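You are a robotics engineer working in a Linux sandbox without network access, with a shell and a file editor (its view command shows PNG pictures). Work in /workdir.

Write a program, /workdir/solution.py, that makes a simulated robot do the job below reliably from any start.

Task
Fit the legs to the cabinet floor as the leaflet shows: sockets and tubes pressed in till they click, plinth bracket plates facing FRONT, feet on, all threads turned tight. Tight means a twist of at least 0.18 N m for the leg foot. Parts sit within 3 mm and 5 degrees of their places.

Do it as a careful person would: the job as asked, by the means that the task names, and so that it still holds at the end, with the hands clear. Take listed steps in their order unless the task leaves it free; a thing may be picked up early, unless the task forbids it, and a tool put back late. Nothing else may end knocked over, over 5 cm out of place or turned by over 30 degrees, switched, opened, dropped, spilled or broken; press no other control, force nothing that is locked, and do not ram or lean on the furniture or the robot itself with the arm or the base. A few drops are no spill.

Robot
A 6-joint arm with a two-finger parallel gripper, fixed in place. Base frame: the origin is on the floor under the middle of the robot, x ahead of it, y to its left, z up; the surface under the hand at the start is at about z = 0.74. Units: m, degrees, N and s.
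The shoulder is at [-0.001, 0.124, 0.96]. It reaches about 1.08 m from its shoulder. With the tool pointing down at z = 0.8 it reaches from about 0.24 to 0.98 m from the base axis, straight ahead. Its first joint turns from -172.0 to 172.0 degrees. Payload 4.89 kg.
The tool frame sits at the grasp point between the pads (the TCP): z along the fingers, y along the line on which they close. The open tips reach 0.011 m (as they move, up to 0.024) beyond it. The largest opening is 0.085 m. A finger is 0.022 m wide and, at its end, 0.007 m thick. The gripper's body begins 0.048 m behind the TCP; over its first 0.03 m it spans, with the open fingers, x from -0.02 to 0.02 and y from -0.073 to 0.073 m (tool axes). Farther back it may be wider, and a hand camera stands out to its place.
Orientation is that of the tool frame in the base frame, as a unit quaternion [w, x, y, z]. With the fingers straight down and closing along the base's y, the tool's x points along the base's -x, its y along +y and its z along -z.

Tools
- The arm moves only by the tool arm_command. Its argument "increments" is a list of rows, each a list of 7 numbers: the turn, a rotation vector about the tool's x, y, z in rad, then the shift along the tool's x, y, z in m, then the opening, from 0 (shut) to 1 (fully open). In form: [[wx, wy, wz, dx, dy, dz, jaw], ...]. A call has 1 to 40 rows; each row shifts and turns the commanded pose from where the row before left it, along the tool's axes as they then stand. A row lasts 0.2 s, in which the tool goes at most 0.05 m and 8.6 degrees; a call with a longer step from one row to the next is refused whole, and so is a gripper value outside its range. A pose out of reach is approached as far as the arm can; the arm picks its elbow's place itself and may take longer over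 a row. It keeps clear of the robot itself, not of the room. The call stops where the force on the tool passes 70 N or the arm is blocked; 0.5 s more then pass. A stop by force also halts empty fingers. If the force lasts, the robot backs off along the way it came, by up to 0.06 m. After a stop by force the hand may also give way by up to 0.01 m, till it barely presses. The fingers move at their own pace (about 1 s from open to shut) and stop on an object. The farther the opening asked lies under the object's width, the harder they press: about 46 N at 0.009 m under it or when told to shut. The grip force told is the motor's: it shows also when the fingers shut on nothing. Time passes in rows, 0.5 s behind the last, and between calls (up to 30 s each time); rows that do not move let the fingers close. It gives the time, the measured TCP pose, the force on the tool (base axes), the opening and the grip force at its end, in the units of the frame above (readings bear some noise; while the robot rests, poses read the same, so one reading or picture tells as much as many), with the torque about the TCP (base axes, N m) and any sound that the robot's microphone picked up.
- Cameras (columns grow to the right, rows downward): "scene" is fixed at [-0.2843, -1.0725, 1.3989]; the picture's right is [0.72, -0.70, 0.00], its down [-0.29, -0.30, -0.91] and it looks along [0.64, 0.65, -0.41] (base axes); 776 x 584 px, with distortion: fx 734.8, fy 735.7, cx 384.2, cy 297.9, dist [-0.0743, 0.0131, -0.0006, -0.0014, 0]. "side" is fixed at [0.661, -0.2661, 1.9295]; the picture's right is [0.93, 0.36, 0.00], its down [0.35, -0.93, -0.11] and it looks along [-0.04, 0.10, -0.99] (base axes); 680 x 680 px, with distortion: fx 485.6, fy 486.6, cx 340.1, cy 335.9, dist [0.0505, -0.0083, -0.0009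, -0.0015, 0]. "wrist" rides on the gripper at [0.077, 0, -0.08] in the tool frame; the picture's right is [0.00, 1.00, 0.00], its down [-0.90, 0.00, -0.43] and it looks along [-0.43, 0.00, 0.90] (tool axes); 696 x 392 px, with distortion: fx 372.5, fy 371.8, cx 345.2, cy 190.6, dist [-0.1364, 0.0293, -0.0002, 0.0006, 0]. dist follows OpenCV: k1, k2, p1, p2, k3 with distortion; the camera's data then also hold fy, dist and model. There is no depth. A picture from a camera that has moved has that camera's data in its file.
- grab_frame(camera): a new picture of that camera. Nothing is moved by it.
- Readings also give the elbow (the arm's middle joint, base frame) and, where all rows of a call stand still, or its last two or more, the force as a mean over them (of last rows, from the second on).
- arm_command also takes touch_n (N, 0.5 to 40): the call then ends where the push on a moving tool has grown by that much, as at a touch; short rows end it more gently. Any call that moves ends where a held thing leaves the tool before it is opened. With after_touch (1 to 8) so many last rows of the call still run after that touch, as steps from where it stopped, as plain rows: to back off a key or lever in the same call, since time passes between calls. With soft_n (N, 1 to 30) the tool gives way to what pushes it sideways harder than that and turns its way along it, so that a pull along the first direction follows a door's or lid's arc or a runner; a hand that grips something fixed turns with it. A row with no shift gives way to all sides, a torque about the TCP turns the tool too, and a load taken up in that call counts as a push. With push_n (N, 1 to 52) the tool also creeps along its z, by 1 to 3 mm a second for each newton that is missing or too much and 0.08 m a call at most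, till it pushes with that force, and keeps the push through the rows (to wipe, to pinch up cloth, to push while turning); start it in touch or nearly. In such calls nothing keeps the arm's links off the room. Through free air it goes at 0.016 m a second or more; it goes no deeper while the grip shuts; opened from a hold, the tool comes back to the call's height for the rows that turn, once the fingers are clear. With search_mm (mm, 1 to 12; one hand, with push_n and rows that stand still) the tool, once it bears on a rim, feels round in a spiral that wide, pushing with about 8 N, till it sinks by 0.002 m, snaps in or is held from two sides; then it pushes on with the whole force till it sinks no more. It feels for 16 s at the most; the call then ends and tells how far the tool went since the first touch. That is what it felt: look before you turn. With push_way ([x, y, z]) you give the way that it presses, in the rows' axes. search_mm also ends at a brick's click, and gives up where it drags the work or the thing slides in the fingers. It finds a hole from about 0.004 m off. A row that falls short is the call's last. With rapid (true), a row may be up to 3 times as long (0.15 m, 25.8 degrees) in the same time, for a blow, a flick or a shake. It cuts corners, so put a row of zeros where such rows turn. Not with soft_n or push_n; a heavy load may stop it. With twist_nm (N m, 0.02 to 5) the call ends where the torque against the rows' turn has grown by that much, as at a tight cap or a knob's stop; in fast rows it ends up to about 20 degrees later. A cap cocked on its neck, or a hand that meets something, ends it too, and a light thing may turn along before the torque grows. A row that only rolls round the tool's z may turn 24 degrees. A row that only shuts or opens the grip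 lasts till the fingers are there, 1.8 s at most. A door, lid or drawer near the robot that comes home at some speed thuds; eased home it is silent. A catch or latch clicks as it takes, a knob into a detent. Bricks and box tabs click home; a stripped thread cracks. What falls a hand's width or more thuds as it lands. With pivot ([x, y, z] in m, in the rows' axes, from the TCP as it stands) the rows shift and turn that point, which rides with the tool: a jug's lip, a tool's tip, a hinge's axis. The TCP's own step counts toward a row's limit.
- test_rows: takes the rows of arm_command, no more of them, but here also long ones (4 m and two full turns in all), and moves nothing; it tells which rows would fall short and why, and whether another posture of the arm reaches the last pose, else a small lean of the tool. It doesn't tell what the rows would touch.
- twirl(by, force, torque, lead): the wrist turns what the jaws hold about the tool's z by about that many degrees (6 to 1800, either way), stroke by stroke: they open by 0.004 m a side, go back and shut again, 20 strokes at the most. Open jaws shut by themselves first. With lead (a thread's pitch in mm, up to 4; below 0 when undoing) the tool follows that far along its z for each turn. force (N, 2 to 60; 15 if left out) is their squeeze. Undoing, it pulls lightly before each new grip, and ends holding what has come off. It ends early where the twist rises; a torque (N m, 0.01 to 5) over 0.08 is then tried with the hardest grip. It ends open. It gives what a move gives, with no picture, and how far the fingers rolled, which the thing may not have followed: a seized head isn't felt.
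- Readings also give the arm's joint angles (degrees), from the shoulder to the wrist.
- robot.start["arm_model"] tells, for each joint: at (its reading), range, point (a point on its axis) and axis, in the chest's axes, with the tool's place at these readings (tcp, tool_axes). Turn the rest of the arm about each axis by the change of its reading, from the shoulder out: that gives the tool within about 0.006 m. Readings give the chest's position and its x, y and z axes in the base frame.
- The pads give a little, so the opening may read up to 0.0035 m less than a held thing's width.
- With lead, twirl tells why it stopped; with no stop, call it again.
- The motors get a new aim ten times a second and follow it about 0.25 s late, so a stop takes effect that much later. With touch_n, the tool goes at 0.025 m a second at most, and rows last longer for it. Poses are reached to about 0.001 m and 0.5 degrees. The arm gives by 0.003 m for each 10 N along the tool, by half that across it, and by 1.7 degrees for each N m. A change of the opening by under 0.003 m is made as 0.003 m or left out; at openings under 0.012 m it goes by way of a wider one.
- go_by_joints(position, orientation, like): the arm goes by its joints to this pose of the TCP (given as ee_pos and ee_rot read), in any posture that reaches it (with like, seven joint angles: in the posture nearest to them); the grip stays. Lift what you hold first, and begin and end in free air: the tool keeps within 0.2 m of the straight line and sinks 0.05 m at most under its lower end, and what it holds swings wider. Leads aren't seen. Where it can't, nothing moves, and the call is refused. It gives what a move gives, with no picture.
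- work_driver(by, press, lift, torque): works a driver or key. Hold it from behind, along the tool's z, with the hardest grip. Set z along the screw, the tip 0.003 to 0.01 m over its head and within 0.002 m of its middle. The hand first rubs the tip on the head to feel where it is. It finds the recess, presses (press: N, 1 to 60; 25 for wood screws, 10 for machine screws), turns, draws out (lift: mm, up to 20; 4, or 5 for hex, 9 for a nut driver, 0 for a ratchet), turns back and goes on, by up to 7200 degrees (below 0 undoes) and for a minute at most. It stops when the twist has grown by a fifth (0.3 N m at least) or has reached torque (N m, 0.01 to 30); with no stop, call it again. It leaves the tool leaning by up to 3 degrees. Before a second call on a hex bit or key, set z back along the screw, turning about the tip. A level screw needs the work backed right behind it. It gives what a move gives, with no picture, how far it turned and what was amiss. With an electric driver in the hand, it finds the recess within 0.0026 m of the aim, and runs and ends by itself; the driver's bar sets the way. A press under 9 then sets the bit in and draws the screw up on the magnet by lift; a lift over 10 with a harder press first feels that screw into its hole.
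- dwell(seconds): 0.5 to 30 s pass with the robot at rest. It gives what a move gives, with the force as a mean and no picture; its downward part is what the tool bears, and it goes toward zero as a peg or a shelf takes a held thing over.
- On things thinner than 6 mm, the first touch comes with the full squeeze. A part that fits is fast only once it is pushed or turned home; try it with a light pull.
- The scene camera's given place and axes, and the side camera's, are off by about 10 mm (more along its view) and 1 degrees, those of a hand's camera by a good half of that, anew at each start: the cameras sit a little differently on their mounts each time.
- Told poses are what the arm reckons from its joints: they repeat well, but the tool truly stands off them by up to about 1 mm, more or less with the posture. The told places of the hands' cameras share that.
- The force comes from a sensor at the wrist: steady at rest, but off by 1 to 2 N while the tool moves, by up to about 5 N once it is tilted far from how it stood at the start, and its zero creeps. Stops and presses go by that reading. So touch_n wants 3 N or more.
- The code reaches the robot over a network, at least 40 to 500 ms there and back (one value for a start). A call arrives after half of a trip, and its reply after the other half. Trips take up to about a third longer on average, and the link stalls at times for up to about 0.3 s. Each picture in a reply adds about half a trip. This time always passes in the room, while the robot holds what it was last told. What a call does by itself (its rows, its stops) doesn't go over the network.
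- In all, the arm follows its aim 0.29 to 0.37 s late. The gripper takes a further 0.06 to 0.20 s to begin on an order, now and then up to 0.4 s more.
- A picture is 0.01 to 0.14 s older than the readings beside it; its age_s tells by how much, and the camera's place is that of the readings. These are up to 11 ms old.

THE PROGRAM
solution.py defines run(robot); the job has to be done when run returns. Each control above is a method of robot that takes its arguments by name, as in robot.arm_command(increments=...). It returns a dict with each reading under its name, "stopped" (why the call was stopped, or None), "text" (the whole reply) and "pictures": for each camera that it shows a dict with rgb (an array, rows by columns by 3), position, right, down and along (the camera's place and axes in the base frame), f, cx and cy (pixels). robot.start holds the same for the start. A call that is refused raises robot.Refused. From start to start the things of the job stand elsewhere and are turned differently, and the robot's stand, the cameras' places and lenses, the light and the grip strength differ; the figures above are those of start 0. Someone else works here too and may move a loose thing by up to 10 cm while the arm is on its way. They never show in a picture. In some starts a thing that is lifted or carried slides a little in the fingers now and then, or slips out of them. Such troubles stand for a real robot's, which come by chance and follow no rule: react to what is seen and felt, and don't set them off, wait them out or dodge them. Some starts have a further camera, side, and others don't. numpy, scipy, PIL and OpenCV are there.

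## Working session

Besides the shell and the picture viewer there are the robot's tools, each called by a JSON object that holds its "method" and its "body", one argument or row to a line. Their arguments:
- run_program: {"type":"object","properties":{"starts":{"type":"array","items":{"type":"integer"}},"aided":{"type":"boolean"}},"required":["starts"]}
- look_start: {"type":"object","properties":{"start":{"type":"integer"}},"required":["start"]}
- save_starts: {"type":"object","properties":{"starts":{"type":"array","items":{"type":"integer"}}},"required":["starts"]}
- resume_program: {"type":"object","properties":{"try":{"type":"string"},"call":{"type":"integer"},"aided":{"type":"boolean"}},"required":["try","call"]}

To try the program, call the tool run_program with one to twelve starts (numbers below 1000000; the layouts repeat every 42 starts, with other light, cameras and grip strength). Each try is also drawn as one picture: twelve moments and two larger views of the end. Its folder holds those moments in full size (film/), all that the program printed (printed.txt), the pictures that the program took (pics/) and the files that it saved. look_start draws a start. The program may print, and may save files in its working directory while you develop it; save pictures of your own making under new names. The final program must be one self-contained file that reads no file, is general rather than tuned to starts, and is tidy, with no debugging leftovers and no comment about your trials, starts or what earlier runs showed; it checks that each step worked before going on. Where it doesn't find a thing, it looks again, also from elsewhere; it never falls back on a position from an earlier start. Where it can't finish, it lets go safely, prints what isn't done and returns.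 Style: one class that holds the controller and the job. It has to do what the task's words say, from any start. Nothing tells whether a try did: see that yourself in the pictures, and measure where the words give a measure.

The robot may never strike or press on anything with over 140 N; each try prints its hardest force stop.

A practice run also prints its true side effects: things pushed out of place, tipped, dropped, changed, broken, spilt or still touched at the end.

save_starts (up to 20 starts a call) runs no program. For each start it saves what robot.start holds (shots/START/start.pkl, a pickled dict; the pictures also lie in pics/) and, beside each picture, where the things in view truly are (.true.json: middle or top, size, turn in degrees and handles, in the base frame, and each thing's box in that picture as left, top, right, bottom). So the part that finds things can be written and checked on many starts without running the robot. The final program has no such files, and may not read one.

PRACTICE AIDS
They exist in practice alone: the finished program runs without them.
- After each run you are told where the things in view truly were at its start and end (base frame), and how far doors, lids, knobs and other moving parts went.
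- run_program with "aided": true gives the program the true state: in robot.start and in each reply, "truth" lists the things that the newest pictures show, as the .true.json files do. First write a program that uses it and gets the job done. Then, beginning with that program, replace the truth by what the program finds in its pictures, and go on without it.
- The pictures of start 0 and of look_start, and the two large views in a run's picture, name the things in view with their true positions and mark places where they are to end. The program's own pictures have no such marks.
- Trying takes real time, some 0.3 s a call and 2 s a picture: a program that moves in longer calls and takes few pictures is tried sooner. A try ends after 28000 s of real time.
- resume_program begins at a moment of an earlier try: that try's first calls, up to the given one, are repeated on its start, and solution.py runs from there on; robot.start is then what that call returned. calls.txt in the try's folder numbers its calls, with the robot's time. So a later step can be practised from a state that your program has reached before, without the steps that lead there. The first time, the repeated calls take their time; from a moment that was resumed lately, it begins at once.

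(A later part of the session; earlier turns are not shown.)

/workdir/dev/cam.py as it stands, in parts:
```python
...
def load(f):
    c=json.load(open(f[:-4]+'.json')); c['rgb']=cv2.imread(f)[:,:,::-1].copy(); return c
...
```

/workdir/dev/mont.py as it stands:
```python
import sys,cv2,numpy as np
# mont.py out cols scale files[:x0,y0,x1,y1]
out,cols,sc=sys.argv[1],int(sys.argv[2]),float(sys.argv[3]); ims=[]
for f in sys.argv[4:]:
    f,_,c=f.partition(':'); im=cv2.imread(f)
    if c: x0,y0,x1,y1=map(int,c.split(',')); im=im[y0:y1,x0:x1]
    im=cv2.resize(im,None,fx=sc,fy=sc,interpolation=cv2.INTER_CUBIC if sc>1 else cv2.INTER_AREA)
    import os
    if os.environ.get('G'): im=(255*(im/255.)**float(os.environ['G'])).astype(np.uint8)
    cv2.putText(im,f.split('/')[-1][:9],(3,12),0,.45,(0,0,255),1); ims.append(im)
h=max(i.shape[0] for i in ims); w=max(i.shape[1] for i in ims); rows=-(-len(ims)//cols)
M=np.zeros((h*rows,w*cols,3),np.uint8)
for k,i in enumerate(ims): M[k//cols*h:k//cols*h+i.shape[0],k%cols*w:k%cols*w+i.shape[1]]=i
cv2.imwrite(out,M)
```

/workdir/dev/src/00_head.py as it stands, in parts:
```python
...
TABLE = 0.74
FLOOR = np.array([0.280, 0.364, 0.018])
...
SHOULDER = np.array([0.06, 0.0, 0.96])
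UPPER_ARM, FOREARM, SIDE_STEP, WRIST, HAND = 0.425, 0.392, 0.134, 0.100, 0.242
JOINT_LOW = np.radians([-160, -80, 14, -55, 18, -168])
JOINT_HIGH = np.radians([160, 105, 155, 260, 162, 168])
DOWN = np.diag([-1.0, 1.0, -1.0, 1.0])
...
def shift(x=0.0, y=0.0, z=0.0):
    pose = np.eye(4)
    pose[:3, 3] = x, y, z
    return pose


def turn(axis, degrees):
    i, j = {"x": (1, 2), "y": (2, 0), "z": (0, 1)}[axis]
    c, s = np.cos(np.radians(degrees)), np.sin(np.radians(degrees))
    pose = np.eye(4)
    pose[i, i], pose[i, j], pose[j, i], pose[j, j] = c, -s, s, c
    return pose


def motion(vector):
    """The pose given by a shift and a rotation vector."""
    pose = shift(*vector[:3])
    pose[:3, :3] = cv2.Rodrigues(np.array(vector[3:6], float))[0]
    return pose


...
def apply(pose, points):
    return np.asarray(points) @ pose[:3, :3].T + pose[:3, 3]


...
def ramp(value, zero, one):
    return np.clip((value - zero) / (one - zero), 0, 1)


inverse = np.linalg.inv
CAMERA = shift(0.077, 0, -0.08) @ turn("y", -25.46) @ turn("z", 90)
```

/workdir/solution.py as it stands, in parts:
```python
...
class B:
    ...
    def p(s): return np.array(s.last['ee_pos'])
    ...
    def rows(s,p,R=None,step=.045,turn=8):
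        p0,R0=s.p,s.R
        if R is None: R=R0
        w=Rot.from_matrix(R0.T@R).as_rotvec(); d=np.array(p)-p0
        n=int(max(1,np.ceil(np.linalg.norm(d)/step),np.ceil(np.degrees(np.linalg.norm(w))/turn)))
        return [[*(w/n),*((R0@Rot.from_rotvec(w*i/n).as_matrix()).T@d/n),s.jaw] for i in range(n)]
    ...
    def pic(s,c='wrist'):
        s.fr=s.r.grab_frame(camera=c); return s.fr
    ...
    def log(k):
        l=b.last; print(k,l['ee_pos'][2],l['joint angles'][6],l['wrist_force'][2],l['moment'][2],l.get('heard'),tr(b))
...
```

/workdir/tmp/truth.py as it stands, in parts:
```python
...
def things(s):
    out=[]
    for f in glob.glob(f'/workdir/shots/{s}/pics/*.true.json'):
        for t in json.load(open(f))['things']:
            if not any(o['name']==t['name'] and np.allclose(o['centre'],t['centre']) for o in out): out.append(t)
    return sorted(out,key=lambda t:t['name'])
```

```bash
cd /workdir && cat > dev/src/10_geometry.py <<'E'


# ---------------------------------------------------------------------------------- shapes

def box(x, y, z, frame=np.eye(4)):
    """A solid between these bounds of the frame."""
    bounds = np.array([x, y, z], float)
    return Record(pose=frame @ shift(*bounds.mean(1)), half=np.ptp(bounds, axis=1) / 2, round=False)


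def cylinder(radius, bottom, top):
    solid = box((-radius, radius), (-radius, radius), (bottom, top))
    solid.round = True
    return solid


def placed(solids, pose):
    return [Record(pose=pose @ s.pose, half=s.half, round=s.round) for s in solids]


def corners(solid, count=40):
    """The points whose convex hull is the solid."""
    if solid.round:
        angle = np.arange(count) * 2 * np.pi / count
        unit = np.c_[np.tile(np.cos(angle), 2), np.tile(np.sin(angle), 2), np.repeat([-1, 1], count)]
    else:
        unit = np.array(list(product((-1, 1), repeat=3)))
    return apply(solid.pose, unit * solid.half)


def distance(solid, points):
    """Signed distance of the points from the solid."""
    local = np.abs((points - solid.pose[:3, 3]) @ solid.pose[:3, :3])
    beyond = local - solid.half
    if solid.round:
        beyond = np.c_[np.hypot(local[:, 0], local[:, 1]) - solid.half[0], beyond[:, 2]]
    return np.linalg.norm(np.maximum(beyond, 0), axis=1) + np.minimum(beyond.max(1), 0)


# ------------------------------------------------------------------------------ kinematics

def joints(pose):
    """The joint angles for a tool pose, or None where it is out of easy reach."""
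    x, y, z = pose[:3, 3] - HAND * pose[:3, 2] - SHOULDER
    if np.hypot(x, y) < 0.22:
        return None
    pan = np.arctan2(y, x) - np.arcsin(SIDE_STEP / np.hypot(x, y))
    m = turn("z", -np.degrees(pan)) @ pose @ DOWN
    pitch = np.arctan2(m[0, 2], m[2, 2])
    out = np.sqrt(x * x + y * y - SIDE_STEP ** 2) - WRIST * np.cos(pitch)
    up = z + WRIST * np.sin(pitch)
    bend = (out ** 2 + up ** 2 - UPPER_ARM ** 2 - FOREARM ** 2) / (2 * UPPER_ARM * FOREARM)
    if abs(bend) > 1:
        return None
    elbow = np.arccos(bend)
    lift = np.arctan2(out, up) - np.arctan2(FOREARM * np.sin(elbow), UPPER_ARM + FOREARM * bend)
    q = np.array([pan, lift, elbow, lift + elbow - pitch,
                  np.arccos(np.clip(-m[1, 2], -1, 1)), -np.arctan2(m[1, 0], m[1, 1])])
    return q if (q >= JOINT_LOW).all() and (q <= JOINT_HIGH).all() else None


def arm_frames(q):
    """The frames of the elbow, the forearm's end and the tool."""
    pan, lift, bend, pitch, swing, roll = np.degrees(q)
    elbow = shift(*SHOULDER) @ turn("z", pan) @ turn("y", lift) @ shift(z=UPPER_ARM) @ turn("y", bend)
    wrist = elbow @ shift(z=FOREARM) @ turn("y", -pitch)
    tool = wrist @ shift(WRIST, SIDE_STEP) @ turn("x", 90 - swing) @ DOWN @ turn("z", roll) @ shift(z=HAND)
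    return elbow, wrist, tool


def difference(start, end):
    """The turn and the shift from one pose to another, in the first one's axes."""
    step = inverse(start) @ end
    return Rotation.from_matrix(step[:3, :3]).as_rotvec(), step[:3, 3]


def line(start, end, step=0.04, degrees=8):
    """Poses along the straight way from start (left out) to end."""
    spin, way = difference(start, end)
    count = int(max(np.linalg.norm(way) / step, np.degrees(np.linalg.norm(spin)) / degrees)) + 1
    return [start @ motion(np.r_[way, spin] * (i + 1) / count) for i in range(count)]


def swing(start, end):
    """Tool poses along the straight way in joint space from start (left out) to end."""
    count = int(np.abs(end - start) @ [24, 22, 14, 0, 0, 0] / 2 + np.abs(end - start)[3:].max() * 5) + 1
    poses = [arm_frames(start + (end - start) * i / count)[2] for i in range(count + 1)]
    while any(len(line(a, b, 0.046)) > 1 for a, b in zip(poses, poses[1:])):
        count += 1 + count // 8
        poses = [arm_frames(start + (end - start) * i / count)[2] for i in range(count + 1)]
    return poses[1:]


# -------------------------------------------------------------------------------- pictures

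def project(view, points, camera=None):
    camera = view.pose if camera is None else camera
    local = (np.asarray(points, float) - camera[:3, 3]) @ camera[:3, :3]
    depth = np.maximum(local[..., 2], 0.005)
    x, y = local[..., 0] / depth, local[..., 1] / depth
    k1, k2, p1, p2, k3 = view.dist
    r = np.minimum(x * x + y * y, 2.0)
    gain = 1 + r * (k1 + r * (k2 + r * k3)) + 2 * (p1 * y + p2 * x).clip(-0.05, 0.05)
    return np.stack([x * gain + p2 * r, y * gain + p1 * r], -1) * view.focal + view.centre


def sample(image, pixels, outside=0.0):
    grid = np.clip(pixels, -9, 9999).astype(np.float32).reshape(len(pixels), -1, 2)
    return cv2.remap(image, grid, None, cv2.INTER_LINEAR, borderValue=outside).reshape(pixels.shape[:-1])
E
cat > dev/e6.py <<'E'
import pickle
def spot(view):
    r,g,b=np.log(view.rgb.astype(np.float32)+8).transpose(2,0,1)
    cell=.005; xs=np.arange(-.2,1.3,cell); ys=np.arange(-1.1,1.1,cell)
    X,Y=np.meshgrid(xs,ys,indexing='ij'); uv=project(view,np.stack([X,Y,0*X+TABLE+FLOOR[2]],-1))
    white=sample(ramp(r-b,.4,.2)*ramp(b-np.percentile(b,97),-.6,-.3),uv,.5)
    red=sample(ramp(r-g,.25,.6)*ramp(g-b,.4,.25),uv)
    k=np.arange(-54,55)*cell; U,V=np.meshgrid(k,k,indexing='ij'); best=(-9,None)
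    for yaw in range(0,360,3):
        x,y,_=np.moveaxis(apply(turn('z',-yaw),np.stack([U,V,0*U],-1)),-1,0)
        out=np.maximum(abs(x)-FLOOR[0]/2,abs(y)-FLOOR[1]/2)
        rim,ring,arrow=(out<-.005)&(out>-.06),(out>.005)&(out<.04),np.hypot(x+.12,y)<.02
        sc=cv2.filter2D(white,-1,rim/rim.sum()-ring/ring.sum())+np.minimum(cv2.filter2D(red,-1,arrow/arrow.sum()),.25)
        i,j=np.unravel_index(sc.argmax(),sc.shape)
        if sc[i,j]>best[0]: best=(sc[i,j],shift(xs[i],ys[j],TABLE)@turn('z',yaw))
    return best
def mkview(pic):
    pose=shift(*pic['position']); pose[:3,:3]=np.array([pic['right'],pic['down'],pic['along']]).T
    return Record(pose=pose,rgb=pic['rgb'],focal=np.array([pic['f'],pic.get('fy',pic['f'])]),centre=np.array([pic['cx'],pic['cy']]),dist=pic.get('dist',np.zeros(5)))
def run(robot):
    import time
    t0=time.time()
    st=Record(last=robot.start); pics=[]
    def tool():
        w,x,y,z=st.last['ee_rot']; P=shift(*st.last['ee_pos']); P[:3,:3]=Rotation.from_quat([x,y,z,w]).as_matrix(); return P
    def go(P):
        path=swing(np.radians(np.delete(st.last['joint angles'],2)),joints(P)); a=tool(); rows=[]
        for b in path:
            for c in line(a,b,.049,8.5): rows.append([*map(float,np.concatenate(difference(a,c))),1.]); a=c
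        for i in range(0,len(rows),40):
            st.last=robot.arm_command(increments=rows[i:i+40])
            if st.last['stopped'] or 'reach' in st.last['text']: print(st.last['text'])
    def look(eye,target,spin):
        eye,target=apply(B,eye),apply(B,target)
        for pull in np.arange(0,.3,.02):
            e=eye.copy(); e[:2]-=pull*e[:2]/np.linalg.norm(e[:2])
            z=(target-e)/np.linalg.norm(target-e); y=(B@turn('z',spin))[:3,0]; x=np.cross(y,z); x/=np.linalg.norm(x)
            C=shift(*e); C[:3,:3]=np.c_[x,np.cross(z,x),z]; P=C@inverse(CAMERA)
            if joints(P) is not None:
                go(P); pics.append(robot.grab_frame(camera='wrist')['pictures']['wrist']); return mkview(pics[-1])
        print('no view',spin); pics.append(None)
    _,B=spot(mkview(robot.start['pictures']['scene']))
    sc,B=spot(look((-.05,0,.55),(.02,0,0),0))
    for spin,eye in((-135,(0,0)),(-45,(-.1,.1)),(45,(-.1,-.1)),(135,(0,0))): look((*eye,.46),(0,0,0),spin)
    for spin in(90,-90): look((-.08,-.135-.07*np.sign(spin),.2),(-.08,-.135,.018),spin)
    for eye,target,spin in(((-.2,-.2,.44),(-.12,-.25,0),0),((-.12,-.45,.44),(0,-.38,0),-90),((.12,-.3,.44),(.05,-.38,0),-90),((.2,.24,.44),(.14,.34,0),90),((.1,.44,.44),(.12,.34,0),90),((-.08,.3,.44),(.14,.3,0),0)): look(eye,target,spin)
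    look((-.14,.32,.25),(-.05,.32,0),0); look((.0,.32,.27),(.12,.32,0),0); look((-.02,-.32,.22),(.1,-.32,0),0); look((-.26,-.32,.22),(-.16,-.32,0),0)
    pickle.dump((B,pics),open('pics.pkl','wb')); print(round(sc,2),round(time.time()-t0))
E
cat dev/src/00_head.py dev/src/10_geometry.py dev/e6.py > solution.py; python3 -c "
exec(open('solution.py').read())
for s in (0,3,8):
    d=pickle.load(open(f'shots/{s}/start.pkl','rb')); q=np.radians(np.delete(d['arm_model']['at'],2)); P=arm_frames(q)[2]; print(P[:3,3],d['ee_pos'],np.degrees(joints(P)-q).round(4))
P=arm_frames(np.radians([-39.6, -9.4, 95.1, 90.9, 65.3, -78.3]))[2]; print(P[:3,3],Rotation.from_matrix(P[:3,:3]).as_quat(),np.degrees(joints(P))); print(CAMERA.round(4))
"
```

```text
[0.32764384 0.28186768 1.0261237 ] [0.3276, 0.2818, 1.0259] [ 0.  0.  0.  0.  0. -0.]
[0.02976094 0.57086048 1.02421077] [0.0297, 0.5709, 1.0241] [ 0. -0.  0. -0.  0.  0.]
[ 0.58658923 -0.24843948  1.07036425] [0.5867, -0.2483, 1.0702] [-0. -0.  0. -0.  0. -0.]
[ 0.54966827 -0.09993659  1.19879396] [-0.3324916   0.91751506  0.0722403   0.20590478] [-39.6  -9.4  95.1  90.9  65.3 -78.3]
[[ 0.     -0.9029 -0.4299  0.077 ]
 [ 1.      0.      0.      0.    ]
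 [ 0.     -0.4299  0.9029 -0.08  ]
 [ 0.      0.      0.      1.    ]]
```

{"method": "run_program", "body": {
  "starts": [2,5,8,10,14,17,20,21,22,23,26,29],
  "aided": true
}}

```text
start 2: the program ran to its end; ended at 72 s after 34 calls; force stops 0; side effects: none; picture: runs/008_start2/film.png
truly, at the start (base frame, m): plinth bracket middle [0.75, -0.476, 0.749], turned -1.0 degrees; plinth bracket middle [0.758, -0.548, 0.749], turned -101.0 degrees; leg socket middle [0.56, 0.165, 0.773], turned -90.0 degrees; leg tube middle [0.726, 0.069, 0.787], turned -82.0 degrees; leg foot middle [0.479, -0.198, 0.764], turned 67.0 degrees; leg socket middle [0.65, 0.165, 0.773], turned -90.0 degrees; leg tube middle [0.774, 0.144, 0.757], turned 111.0 degrees; leg foot middle [0.498, -0.465, 0.764], turned -37.0 degrees; leg socket middle [0.56, 0.075, 0.773], turned -90.0 degrees; leg tube middle [0.934, 0.009, 0.757], turned -180.0 degrees; leg foot middle [0.863, -0.573, 0.764], turned -107.0 degrees; leg socket middle [0.65, 0.075, 0.773], turned -90.0 degrees; leg tube middle [0.841, 0.153, 0.787], turned -64.0 degrees; leg foot middle [0.674, -0.642, 0.764], turned 1.0 degrees; cabinet floor middle [0.665, -0.2, 0.749], turned -90.0 degrees
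truly, at the end (base frame, m): plinth bracket middle [0.75, -0.476, 0.749], turned -1.0 degrees; plinth bracket middle [0.758, -0.548, 0.749], turned -101.0 degrees; leg socket middle [0.56, 0.165, 0.773], turned -90.0 degrees; leg tube middle [0.726, 0.069, 0.787], turned -82.0 degrees; leg foot middle [0.479, -0.198, 0.764], turned 67.0 degrees; leg socket middle [0.65, 0.165, 0.773], turned -90.0 degrees; leg tube middle [0.774, 0.144, 0.757], turned 111.0 degrees; leg foot middle [0.498, -0.465, 0.764], turned -37.0 degrees; leg socket middle [0.56, 0.075, 0.773], turned -90.0 degrees; leg tube middle [0.934, 0.009, 0.757], turned -180.0 degrees; leg foot middle [0.863, -0.573, 0.764], turned -107.0 degrees; leg socket middle [0.65, 0.075, 0.773], turned -90.0 degrees; leg tube middle [0.841, 0.153, 0.787], turned -64.0 degrees; leg foot middle [0.674, -0.642, 0.764], turned 1.0 degrees; cabinet floor middle [0.665, -0.2, 0.749], turned -90.0 degrees
1.2 51

start 5: the program ran to its end; ended at 71 s after 34 calls; force stops 0; side effects: none; picture: runs/008_start5/film.png
truly, at the start (base frame, m): plinth bracket middle [0.884, 0.342, 0.749], turned 28.0 degrees; plinth bracket middle [0.918, 0.219, 0.749], turned -43.0 degrees; leg socket middle [0.209, 0.583, 0.773], turned -45.0 degrees; leg tube middle [0.4, 0.636, 0.757], turned -83.0 degrees; leg foot middle [0.849, 0.093, 0.764], turned 147.0 degrees; leg socket middle [0.272, 0.647, 0.773], turned -45.0 degrees; leg tube middle [0.351, 0.692, 0.757], turned 95.0 degrees; leg foot middle [0.415, 0.25, 0.764], turned -36.0 degrees; leg socket middle [0.272, 0.52, 0.773], turned -45.0 degrees; leg tube middle [0.466, 0.72, 0.787], turned -58.0 degrees; leg foot middle [0.585, 0.113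, 0.764], turned -74.0 degrees; leg socket middle [0.336, 0.583, 0.773], turned -45.0 degrees; leg tube middle [0.518, 0.793, 0.787], turned -82.0 degrees; leg foot middle [0.679, 0.007, 0.764], turned 171.0 degrees; cabinet floor middle [0.541, 0.4, 0.749], turned -45.0 degrees; leaflet middle [0.744, 0.619, 0.873], turned -54.0 degrees
truly, at the end (base frame, m): plinth bracket middle [0.884, 0.342, 0.749], turned 28.0 degrees; plinth bracket middle [0.918, 0.219, 0.749], turned -43.0 degrees; leg socket middle [0.209, 0.583, 0.773], turned -45.0 degrees; leg tube middle [0.4, 0.636, 0.757], turned -83.0 degrees; leg foot middle [0.849, 0.093, 0.764], turned 147.0 degrees; leg socket middle [0.272, 0.647, 0.773], turned -45.0 degrees; leg tube middle [0.351, 0.692, 0.757], turned 95.0 degrees; leg foot middle [0.415, 0.25, 0.764], turned -36.0 degrees; leg socket middle [0.272, 0.52, 0.773], turned -45.0 degrees; leg tube middle [0.466, 0.72, 0.787], turned -58.0 degrees; leg foot middle [0.585, 0.113, 0.764], turned -74.0 degrees; leg socket middle [0.336, 0.583, 0.773], turned -45.0 degrees; leg tube middle [0.518, 0.793, 0.787], turned -82.0 degrees; leg foot middle [0.679, 0.007, 0.764], turned 171.0 degrees; cabinet floor middle [0.541, 0.4, 0.749], turned -45.0 degrees
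1.16 52

start 8: the program ran to its end; ended at 76 s after 34 calls; force stops 0; side effects: none; picture: runs/008_start8/film.png
truly, at the start (base frame, m): plinth bracket middle [0.725, -0.366, 0.749], turned -17.0 degrees; plinth bracket middle [0.729, -0.478, 0.749], turned -147.0 degrees; leg socket middle [0.56, 0.265, 0.773], turned -90.0 degrees; leg tube middle [0.745, 0.187, 0.757], turned 136.0 degrees; leg foot middle [0.411, -0.112, 0.764], turned 164.0 degrees; leg socket middle [0.65, 0.265, 0.773], turned -90.0 degrees; leg tube middle [0.747, 0.297, 0.787], turned -103.0 degrees; leg foot middle [0.884, -0.388, 0.764], turned 170.0 degrees; leg socket middle [0.56, 0.175, 0.773], turned -90.0 degrees; leg tube middle [0.85, 0.128, 0.787], turned -96.0 degrees; leg foot middle [0.554, -0.309, 0.765], turned -179.0 degrees; leg socket middle [0.65, 0.175, 0.773], turned -90.0 degrees; leg tube middle [0.861, 0.225, 0.787], turned -121.0 degrees; leg foot middle [0.433, -0.347, 0.764], turned 36.0 degrees; cabinet floor middle [0.665, -0.1, 0.749], turned -90.0 degrees
truly, at the end (base frame, m): plinth bracket middle [0.725, -0.366, 0.749], turned -17.0 degrees; plinth bracket middle [0.729, -0.478, 0.749], turned -147.0 degrees; leg socket middle [0.56, 0.265, 0.773], turned -90.0 degrees; leg tube middle [0.745, 0.187, 0.757], turned 136.0 degrees; leg foot middle [0.411, -0.112, 0.764], turned 164.0 degrees; leg socket middle [0.65, 0.265, 0.773], turned -90.0 degrees; leg tube middle [0.747, 0.297, 0.787], turned -103.0 degrees; leg foot middle [0.884, -0.388, 0.764], turned 170.0 degrees; leg socket middle [0.56, 0.175, 0.773], turned -90.0 degrees; leg tube middle [0.85, 0.128, 0.787], turned -96.0 degrees; leg foot middle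 [0.554, -0.309, 0.765], turned -179.0 degrees; leg socket middle [0.65, 0.175, 0.773], turned -90.0 degrees; leg tube middle [0.861, 0.225, 0.787], turned -121.0 degrees; leg foot middle [0.433, -0.347, 0.764], turned 36.0 degrees; cabinet floor middle [0.665, -0.1, 0.749], turned -90.0 degrees
1.22 53

start 10: the program ran to its end; ended at 74 s after 34 calls; force stops 0; side effects: none; picture: runs/008_start10/film.png
truly, at the start (base frame, m): plinth bracket middle [0.751, 0.415, 0.749], turned 17.0 degrees; plinth bracket middle [0.894, 0.412, 0.749], turned -130.0 degrees; leg socket middle [0.173, 0.76, 0.773], turned -45.0 degrees; leg tube middle [0.388, 0.802, 0.787], turned -62.0 degrees; leg foot middle [0.481, 0.166, 0.764], turned -73.0 degrees; leg socket middle [0.237, 0.824, 0.773], turned -45.0 degrees; leg tube middle [0.301, 0.886, 0.787], turned -50.0 degrees; leg foot middle [0.37, 0.383, 0.764], turned -169.0 degrees; leg socket middle [0.237, 0.696, 0.773], turned -45.0 degrees; leg tube middle [0.348, 0.854, 0.787], turned -50.0 degrees; leg foot middle [0.665, 0.156, 0.764], turned 102.0 degrees; leg socket middle [0.301, 0.76, 0.773], turned -45.0 degrees; leg tube middle [0.416, 0.974, 0.787], turned -20.0 degrees; leg foot middle [0.785, 0.193, 0.764], turned 13.0 degrees
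truly, at the end (base frame, m): plinth bracket middle [0.751, 0.415, 0.749], turned 17.0 degrees; plinth bracket middle [0.894, 0.412, 0.749], turned -130.0 degrees; leg socket middle [0.173, 0.76, 0.773], turned -45.0 degrees; leg tube middle [0.388, 0.802, 0.787], turned -62.0 degrees; leg foot middle [0.481, 0.166, 0.764], turned -73.0 degrees; leg socket middle [0.237, 0.824, 0.773], turned -45.0 degrees; leg tube middle [0.301, 0.886, 0.787], turned -50.0 degrees; leg foot middle [0.37, 0.383, 0.764], turned -169.0 degrees; leg socket middle [0.237, 0.696, 0.773], turned -45.0 degrees; leg tube middle [0.348, 0.854, 0.787], turned -50.0 degrees; leg foot middle [0.665, 0.156, 0.764], turned 102.0 degrees; leg socket middle [0.301, 0.76, 0.773], turned -45.0 degrees; leg tube middle [0.416, 0.974, 0.787], turned -20.0 degrees; leg foot middle [0.785, 0.193, 0.764], turned 13.0 degrees; cabinet floor middle [0.506, 0.576, 0.749], turned -45.0 degrees
1.21 52

start 14: the program ran to its end; ended at 88 s after 34 calls; force stops 0; side effects: none; picture: runs/008_start14/film.png
truly, at the start (base frame, m): plinth bracket middle [0.782, -0.468, 0.749], turned -30.0 degrees; plinth bracket middle [0.817, -0.618, 0.749], turned -115.0 degrees; leg socket middle [0.56, 0.165, 0.773], turned -90.0 degrees; leg tube middle [0.739, 0.087, 0.757], turned -4.0 degrees; leg foot middle [0.451, -0.366, 0.764], turned -63.0 degrees; leg socket middle [0.65, 0.165, 0.773], turned -90.0 degrees; leg tube middle [0.754, 0.18, 0.757], turned 85.0 degrees; leg foot middle [0.585, -0.41, 0.764], turned -8.0 degrees; leg socket middle [0.56, 0.075, 0.773], turned -90.0 degrees; leg tube middle [0.869, 0.065, 0.787], turned -57.0 degrees; leg foot middle [0.55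, -0.645, 0.759], turned 24.0 degrees; leg socket middle [0.65, 0.075, 0.773], turned -90.0 degrees; leg tube middle [0.889, 0.129, 0.787], turned -117.0 degrees; leg foot middle [0.654, -0.637, 0.764], turned -109.0 degrees; cabinet floor middle [0.665, -0.2, 0.749], turned -90.0 degrees
truly, at the end (base frame, m): plinth bracket middle [0.782, -0.468, 0.749], turned -30.0 degrees; plinth bracket middle [0.817, -0.618, 0.749], turned -115.0 degrees; leg socket middle [0.56, 0.165, 0.773], turned -90.0 degrees; leg tube middle [0.739, 0.087, 0.757], turned -4.0 degrees; leg foot middle [0.451, -0.366, 0.764], turned -63.0 degrees; leg socket middle [0.65, 0.165, 0.773], turned -90.0 degrees; leg tube middle [0.754, 0.18, 0.757], turned 85.0 degrees; leg foot middle [0.585, -0.41, 0.764], turned -8.0 degrees; leg socket middle [0.56, 0.075, 0.773], turned -90.0 degrees; leg tube middle [0.869, 0.065, 0.787], turned -57.0 degrees; leg foot middle [0.55, -0.645, 0.759], turned 24.0 degrees; leg socket middle [0.65, 0.075, 0.773], turned -90.0 degrees; leg tube middle [0.889, 0.129, 0.787], turned -117.0 degrees; leg foot middle [0.654, -0.637, 0.764], turned -109.0 degrees; cabinet floor middle [0.665, -0.2, 0.749], turned -90.0 degrees
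1.22 58

start 17: the program ran to its end; ended at 79 s after 34 calls; force stops 0; side effects: none; picture: runs/008_start17/film.png
truly, at the start (base frame, m): plinth bracket middle [0.833, 0.43, 0.749], turned 8.0 degrees; plinth bracket middle [0.88, 0.331, 0.749], turned -10.0 degrees; leg socket middle [0.209, 0.725, 0.773], turned -45.0 degrees; leg tube middle [0.404, 0.78, 0.757], turned 115.0 degrees; leg foot middle [0.602, 0.235, 0.764], turned 7.0 degrees; leg socket middle [0.272, 0.788, 0.773], turned -45.0 degrees; leg tube middle [0.318, 0.849, 0.787], turned -38.0 degrees; leg foot middle [0.691, 0.105, 0.764], turned 117.0 degrees; leg socket middle [0.272, 0.661, 0.773], turned -45.0 degrees; leg tube middle [0.481, 0.834, 0.787], turned -10.0 degrees; leg foot middle [0.767, 0.158, 0.764], turned -49.0 degrees; leg socket middle [0.336, 0.725, 0.773], turned -45.0 degrees; leg tube middle [0.434, 0.945, 0.757], turned -12.0 degrees; leg foot middle [0.907, 0.194, 0.764], turned -44.0 degrees
truly, at the end (base frame, m): plinth bracket middle [0.833, 0.43, 0.749], turned 8.0 degrees; plinth bracket middle [0.88, 0.331, 0.749], turned -10.0 degrees; leg socket middle [0.209, 0.725, 0.773], turned -45.0 degrees; leg tube middle [0.404, 0.78, 0.757], turned 115.0 degrees; leg foot middle [0.602, 0.235, 0.764], turned 7.0 degrees; leg socket middle [0.272, 0.788, 0.773], turned -45.0 degrees; leg tube middle [0.318, 0.849, 0.787], turned -38.0 degrees; leg foot middle [0.691, 0.105, 0.764], turned 117.0 degrees; leg socket middle [0.272, 0.661, 0.773], turned -45.0 degrees; leg tube middle [0.481, 0.834, 0.787], turned -10.0 degrees; leg foot middle [0.767, 0.158, 0.764], turned -49.0 degrees; leg socket middle [0.336, 0.725, 0.773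], turned -45.0 degrees; leg tube middle [0.434, 0.945, 0.757], turned -12.0 degrees; leg foot middle [0.907, 0.194, 0.764], turned -44.0 degrees; cabinet floor middle [0.541, 0.541, 0.749], turned -45.0 degrees
1.21 54

start 20: the program ran to its end; ended at 78 s after 34 calls; force stops 0; side effects: none; picture: runs/008_start20/film.png
truly, at the start (base frame, m): plinth bracket middle [0.745, 0.357, 0.749], turned 17.0 degrees; plinth bracket middle [0.892, 0.302, 0.749], turned -37.0 degrees; leg socket middle [0.173, 0.689, 0.773], turned -45.0 degrees; leg tube middle [0.347, 0.761, 0.757], turned 171.0 degrees; leg foot middle [0.72, 0.096, 0.758], turned 89.0 degrees; leg socket middle [0.237, 0.753, 0.773], turned -45.0 degrees; leg tube middle [0.258, 0.837, 0.787], turned -28.0 degrees; leg foot middle [0.784, 0.171, 0.764], turned -52.0 degrees; leg socket middle [0.237, 0.626, 0.773], turned -45.0 degrees; leg tube middle [0.461, 0.797, 0.787], turned -18.0 degrees; leg foot middle [0.56, 0.208, 0.764], turned 139.0 degrees; leg socket middle [0.301, 0.689, 0.773], turned -45.0 degrees; leg tube middle [0.398, 0.94, 0.757], turned -138.0 degrees; leg foot middle [0.586, 0.28, 0.759], turned -79.0 degrees; cabinet floor middle [0.506, 0.506, 0.749], turned -45.0 degrees
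truly, at the end (base frame, m): plinth bracket middle [0.745, 0.357, 0.749], turned 17.0 degrees; plinth bracket middle [0.892, 0.302, 0.749], turned -37.0 degrees; leg socket middle [0.173, 0.689, 0.773], turned -45.0 degrees; leg tube middle [0.347, 0.761, 0.757], turned 171.0 degrees; leg foot middle [0.72, 0.096, 0.758], turned 89.0 degrees; leg socket middle [0.237, 0.753, 0.773], turned -45.0 degrees; leg tube middle [0.258, 0.837, 0.787], turned -28.0 degrees; leg foot middle [0.784, 0.171, 0.764], turned -52.0 degrees; leg socket middle [0.237, 0.626, 0.773], turned -45.0 degrees; leg tube middle [0.461, 0.797, 0.787], turned -18.0 degrees; leg foot middle [0.56, 0.208, 0.764], turned 139.0 degrees; leg socket middle [0.301, 0.689, 0.773], turned -45.0 degrees; leg tube middle [0.398, 0.94, 0.757], turned -138.0 degrees; leg foot middle [0.586, 0.28, 0.759], turned -79.0 degrees; cabinet floor middle [0.506, 0.506, 0.749], turned -45.0 degrees
1.21 51

start 21: the program ran to its end; ended at 87 s after 34 calls; force stops 0; side effects: none; picture: runs/008_start21/film.png
truly, at the start (base frame, m): plinth bracket middle [0.783, 0.432, 0.749], turned -33.0 degrees; plinth bracket middle [0.841, 0.342, 0.749], turned -142.0 degrees; leg socket middle [0.103, 0.76, 0.773], turned -45.0 degrees; leg tube middle [0.304, 0.827, 0.787], turned -39.0 degrees; leg foot middle [0.718, 0.231, 0.764], turned -79.0 degrees; leg socket middle [0.166, 0.824, 0.773], turned -45.0 degrees; leg tube middle [0.196, 0.916, 0.757], turned 140.0 degrees; leg foot middle [0.64, 0.456, 0.759], turned -34.0 degrees; leg socket middle [0.166, 0.696, 0.773], turned -45.0 degrees; leg tube middle [0.456, 0.933, 0.787], turned -78.0 degrees; leg foot middle [0.635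, 0.15, 0.759], turned -169.0 degrees; leg socket middle [0.23, 0.76, 0.773], turned -45.0 degrees; leg tube middle [0.348, 0.87, 0.787], turned -22.0 degrees; leg foot middle [0.479, 0.274, 0.764], turned -22.0 degrees; cabinet floor middle [0.435, 0.576, 0.749], turned -45.0 degrees
truly, at the end (base frame, m): plinth bracket middle [0.783, 0.432, 0.749], turned -33.0 degrees; plinth bracket middle [0.841, 0.342, 0.749], turned -142.0 degrees; leg socket middle [0.103, 0.76, 0.773], turned -45.0 degrees; leg tube middle [0.304, 0.827, 0.787], turned -39.0 degrees; leg foot middle [0.718, 0.231, 0.764], turned -79.0 degrees; leg socket middle [0.166, 0.824, 0.773], turned -45.0 degrees; leg tube middle [0.196, 0.916, 0.757], turned 140.0 degrees; leg foot middle [0.64, 0.456, 0.759], turned -34.0 degrees; leg socket middle [0.166, 0.696, 0.773], turned -45.0 degrees; leg tube middle [0.456, 0.933, 0.787], turned -78.0 degrees; leg foot middle [0.635, 0.15, 0.759], turned -169.0 degrees; leg socket middle [0.23, 0.76, 0.773], turned -45.0 degrees; leg tube middle [0.348, 0.87, 0.787], turned -22.0 degrees; leg foot middle [0.479, 0.274, 0.764], turned -22.0 degrees; cabinet floor middle [0.435, 0.576, 0.749], turned -45.0 degrees
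1.21 55

start 22: the program ran to its end; ended at 70 s after 34 calls; force stops 0; side effects: none; picture: runs/008_start22/film.png
truly, at the start (base frame, m): plinth bracket middle [0.786, 0.387, 0.749], turned -157.0 degrees; plinth bracket middle [0.822, 0.262, 0.749], turned 99.0 degrees; leg socket middle [0.209, 0.654, 0.773], turned -45.0 degrees; leg tube middle [0.558, 0.713, 0.787], turned -19.0 degrees; leg foot middle [0.923, 0.342, 0.764], turned 139.0 degrees; leg socket middle [0.272, 0.718, 0.773], turned -45.0 degrees; leg tube middle [0.299, 0.828, 0.757], turned -97.0 degrees; leg foot middle [0.845, 0.461, 0.764], turned -16.0 degrees; leg socket middle [0.272, 0.59, 0.773], turned -45.0 degrees; leg tube middle [0.462, 0.744, 0.757], turned 166.0 degrees; leg foot middle [0.65, 0.059, 0.764], turned 105.0 degrees; leg socket middle [0.336, 0.654, 0.773], turned -45.0 degrees; leg tube middle [0.466, 0.88, 0.757], turned -131.0 degrees; leg foot middle [0.879, 0.171, 0.764], turned 46.0 degrees; cabinet floor middle [0.541, 0.47, 0.749], turned -45.0 degrees
truly, at the end (base frame, m): plinth bracket middle [0.786, 0.387, 0.749], turned -157.0 degrees; plinth bracket middle [0.822, 0.262, 0.749], turned 99.0 degrees; leg socket middle [0.209, 0.654, 0.773], turned -45.0 degrees; leg tube middle [0.558, 0.713, 0.787], turned -19.0 degrees; leg foot middle [0.923, 0.342, 0.764], turned 139.0 degrees; leg socket middle [0.272, 0.718, 0.773], turned -45.0 degrees; leg tube middle [0.299, 0.828, 0.757], turned -97.0 degrees; leg foot middle [0.845, 0.461, 0.764], turned -16.0 degrees; leg socket middle [0.272, 0.59, 0.773], turned -45.0 degrees; leg tube middle [0.462, 0.744, 0.757], turned 166.0 degrees; leg foot middle [0.65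, 0.059, 0.764], turned 105.0 degrees; leg socket middle [0.336, 0.654, 0.773], turned -45.0 degrees; leg tube middle [0.466, 0.88, 0.757], turned -131.0 degrees; leg foot middle [0.879, 0.171, 0.764], turned 46.0 degrees; cabinet floor middle [0.541, 0.47, 0.749], turned -45.0 degrees
1.22 46

start 23: the program ran to its end; ended at 80 s after 34 calls; force stops 0; side effects: none; picture: runs/008_start23/film.png
truly, at the start (base frame, m): plinth bracket middle [0.89, 0.142, 0.749], turned -58.0 degrees; plinth bracket middle [0.997, 0.194, 0.749], turned -83.0 degrees; leg socket middle [0.279, 0.513, 0.773], turned -45.0 degrees; leg tube middle [0.465, 0.586, 0.757], turned -122.0 degrees; leg foot middle [0.923, 0.298, 0.764], turned 142.0 degrees; leg socket middle [0.343, 0.576, 0.773], turned -45.0 degrees; leg tube middle [0.396, 0.654, 0.757], turned -43.0 degrees; leg foot middle [0.558, 0.097, 0.764], turned 145.0 degrees; leg socket middle [0.343, 0.449, 0.773], turned -45.0 degrees; leg tube middle [0.523, 0.643, 0.757], turned -33.0 degrees; leg foot middle [0.763, -0.059, 0.764], turned 151.0 degrees; leg socket middle [0.407, 0.513, 0.773], turned -45.0 degrees; leg tube middle [0.588, 0.75, 0.757], turned -177.0 degrees; leg foot middle [0.898, -0.018, 0.759], turned -163.0 degrees
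truly, at the end (base frame, m): plinth bracket middle [0.89, 0.142, 0.749], turned -58.0 degrees; plinth bracket middle [0.997, 0.194, 0.749], turned -83.0 degrees; leg socket middle [0.279, 0.513, 0.773], turned -45.0 degrees; leg tube middle [0.465, 0.586, 0.757], turned -122.0 degrees; leg foot middle [0.923, 0.298, 0.764], turned 142.0 degrees; leg socket middle [0.343, 0.576, 0.773], turned -45.0 degrees; leg tube middle [0.396, 0.654, 0.757], turned -43.0 degrees; leg foot middle [0.558, 0.097, 0.764], turned 145.0 degrees; leg socket middle [0.343, 0.449, 0.773], turned -45.0 degrees; leg tube middle [0.523, 0.643, 0.757], turned -33.0 degrees; leg foot middle [0.763, -0.059, 0.764], turned 151.0 degrees; leg socket middle [0.407, 0.513, 0.773], turned -45.0 degrees; leg tube middle [0.588, 0.75, 0.757], turned -177.0 degrees; leg foot middle [0.898, -0.018, 0.759], turned -163.0 degrees; cabinet floor middle [0.612, 0.329, 0.749], turned -45.0 degrees
1.22 55

start 26: the program ran to its end; ended at 69 s after 34 calls; force stops 0; side effects: none; picture: runs/008_start26/film.png
truly, at the start (base frame, m): plinth bracket middle [0.82, 0.43, 0.749], turned 20.0 degrees; plinth bracket middle [0.791, 0.27, 0.749], turned -104.0 degrees; leg socket middle [0.173, 0.619, 0.773], turned -45.0 degrees; leg tube middle [0.441, 0.676, 0.787], turned -43.0 degrees; leg foot middle [0.6, 0.094, 0.759], turned 176.0 degrees; leg socket middle [0.237, 0.682, 0.773], turned -45.0 degrees; leg tube middle [0.304, 0.762, 0.757], turned 102.0 degrees; leg foot middle [0.689, 0.23, 0.768], turned -45.0 degrees; leg socket middle [0.237, 0.555, 0.773], turned -45.0 degrees; leg tube middle [0.358, 0.675, 0.787], turned -45.0 degrees; leg foot middle [0.689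, 0.103, 0.768], turned -45.0 degrees; leg socket middle [0.301, 0.619, 0.773], turned -45.0 degrees; leg tube middle [0.363, 0.867, 0.757], turned -112.0 degrees; leg foot middle [0.794, 0.097, 0.764], turned -91.0 degrees
truly, at the end (base frame, m): plinth bracket middle [0.82, 0.43, 0.749], turned 20.0 degrees; plinth bracket middle [0.791, 0.27, 0.749], turned -104.0 degrees; leg socket middle [0.173, 0.619, 0.773], turned -45.0 degrees; leg tube middle [0.441, 0.676, 0.787], turned -43.0 degrees; leg foot middle [0.6, 0.094, 0.759], turned 176.0 degrees; leg socket middle [0.237, 0.682, 0.773], turned -45.0 degrees; leg tube middle [0.304, 0.762, 0.757], turned 102.0 degrees; leg foot middle [0.689, 0.23, 0.768], turned -45.0 degrees; leg socket middle [0.237, 0.555, 0.773], turned -45.0 degrees; leg tube middle [0.358, 0.675, 0.787], turned -45.0 degrees; leg foot middle [0.689, 0.103, 0.768], turned -45.0 degrees; leg socket middle [0.301, 0.619, 0.773], turned -45.0 degrees; leg tube middle [0.363, 0.867, 0.757], turned -112.0 degrees; leg foot middle [0.794, 0.097, 0.764], turned -91.0 degrees; cabinet floor middle [0.506, 0.435, 0.749], turned -45.0 degrees
1.22 51

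start 29: the program ran to its end; ended at 73 s after 34 calls; force stops 0; side effects: none; picture: runs/008_start29/film.png
truly, at the start (base frame, m): plinth bracket middle [0.904, 0.127, 0.749], turned -33.0 degrees; plinth bracket middle [1.019, 0.136, 0.749], turned 155.0 degrees; leg socket middle [0.35, 0.442, 0.773], turned -45.0 degrees; leg tube middle [0.534, 0.524, 0.787], turned -37.0 degrees; leg foot middle [1.086, 0.204, 0.764], turned 36.0 degrees; leg socket middle [0.414, 0.506, 0.773], turned -45.0 degrees; leg tube middle [0.461, 0.607, 0.787], turned -44.0 degrees; leg foot middle [0.612, 0.02, 0.764], turned -171.0 degrees; leg socket middle [0.414, 0.378, 0.773], turned -45.0 degrees; leg tube middle [0.6, 0.55, 0.757], turned -57.0 degrees; leg foot middle [0.989, -0.077, 0.764], turned 102.0 degrees; leg socket middle [0.477, 0.442, 0.773], turned -45.0 degrees; leg tube middle [0.591, 0.681, 0.787], turned -51.0 degrees; leg foot middle [0.764, -0.141, 0.764], turned -36.0 degrees; cabinet floor middle [0.682, 0.258, 0.749], turned -45.0 degrees
truly, at the end (base frame, m): plinth bracket middle [0.904, 0.127, 0.749], turned -33.0 degrees; plinth bracket middle [1.019, 0.136, 0.749], turned 155.0 degrees; leg socket middle [0.35, 0.442, 0.773], turned -45.0 degrees; leg tube middle [0.534, 0.524, 0.787], turned -37.0 degrees; leg foot middle [1.086, 0.204, 0.764], turned 36.0 degrees; leg socket middle [0.414, 0.506, 0.773], turned -45.0 degrees; leg tube middle [0.461, 0.607, 0.787], turned -44.0 degrees; leg foot middle [0.612, 0.02, 0.764], turned -171.0 degrees; leg socket middle [0.414, 0.378, 0.773], turned -45.0 degrees; leg tube middle [0.6, 0.55, 0.757], turned -57.0 degrees; leg foot middle [0.989, -0.077,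 0.764], turned 102.0 degrees; leg socket middle [0.477, 0.442, 0.773], turned -45.0 degrees; leg tube middle [0.591, 0.681, 0.787], turned -51.0 degrees; leg foot middle [0.764, -0.141, 0.764], turned -36.0 degrees; cabinet floor middle [0.682, 0.258, 0.749], turned -45.0 degrees
1.2 50
```

```bash
cd /workdir
python3 dev/mont.py tmp/a.png 4 0.6 $(ls runs/008_start20/pics/*wrist.png | tail -17 | head -16); cat > tmp/col.py <<'E'
exec(open('solution.py').read())
import sys; sys.path.insert(0,'tmp'); from truth import things
for s in (2,5,8,10,14,17,20,21,22,23,26,29):
    B,pics=pickle.load(open(f'runs/008_start{s}/pics.pkl','rb')); T=things(s); o=[]
    def f(c): r,g,b=np.log(np.asarray(c,float)+4); return '%3d %5.2f %5.2f'%(c[1],r-b,r-g)
    def col(k,p):
        v=mkview(pics[k]); u=project(v,p).round().astype(int); return np.median(v.rgb[u[1]-3:u[1]+4,u[0]-3:u[0]+4].reshape(-1,3),0)
    w=[np.median(p['rgb'].reshape(-1,3),0) for p in pics[7:]]
    o.append('wood '+f(w[0])+' rb %.2f-%.2f g %d-%d'%(min(np.log((c[0]+4)/(c[2]+4)) for c in w),max(np.log((c[0]+4)/(c[2]+4)) for c in w),min(c[1] for c in w),max(c[1] for c in w)))
    o.append('white '+f(col(1,apply(B,(0,0,.018)))))
    for t in T:
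        if t['name']=='leg tube' and t['tilt']>45: o.append('tube '+f(col(11,t['centre']))); break
    o.append('sock '+f(col(12,[t for t in T if 'sock' in t['name']][0]['centre'])))
    o.append('foot '+f(col(8,[t for t in T if 'foot' in t['name'] and t['tilt']<5][-1]['centre']+np.array([0,0,.024]))))
    im=pics[9]['rgb'].reshape(-1,3).astype(float); k=np.argsort(im[:,2]-im[:,0])[:300]; o.append('or '+f(np.median(im[k],0)))
    print(s,'|'.join(o))
E
python3 tmp/col.py 2>&1 | grep -v -i warn
```

```text
  return _methods._mean(a, axis=axis, dtype=dtype,
  ret = um.true_divide(
2 wood 126  0.35  0.12 rb 0.28-0.37 g 97-133|white 160 -0.04 -0.02|tube  84 -0.12 -0.06|sock 122 -0.02  0.00|foot  49 -0.09 -0.04|or  93  1.12  0.46
5 wood 142  0.31  0.08 rb 0.22-0.33 g 99-142|white 179 -0.08 -0.07|tube  93 -0.15 -0.09|sock 119 -0.05 -0.03|foot  67 -0.11 -0.07|or  98  1.16  0.44
8 wood 139  0.44  0.17 rb 0.36-0.47 g 97-139|white 176  0.06  0.03|tube  74  0.01  0.01|sock 100  0.10  0.06|foot  48  0.02  0.04|or 110  1.11  0.49
Traceback (most recent call last):
  File "/workdir/tmp/col.py", line 13, in <module>
    o.append('sock '+f(col(12,[t for t in T if 'sock' in t['name']][0]['centre'])))
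                     ~^^^^^^^^^^^^^^^^^^^^^^^^^^^^^^^^^^^^^^^^^^^^^^^^^^^^^^^^^^^^
  File "/workdir/tmp/col.py", line 5, in f
    def f(c): r,g,b=np.log(np.asarray(c,float)+4); return '%3d %5.2f %5.2f'%(c[1],r-b,r-g)
                                                          ~~~~~~~~~~~~~~~~~^~~~~~~~~~~~~~~
ValueError: cannot convert float NaN to integer
```

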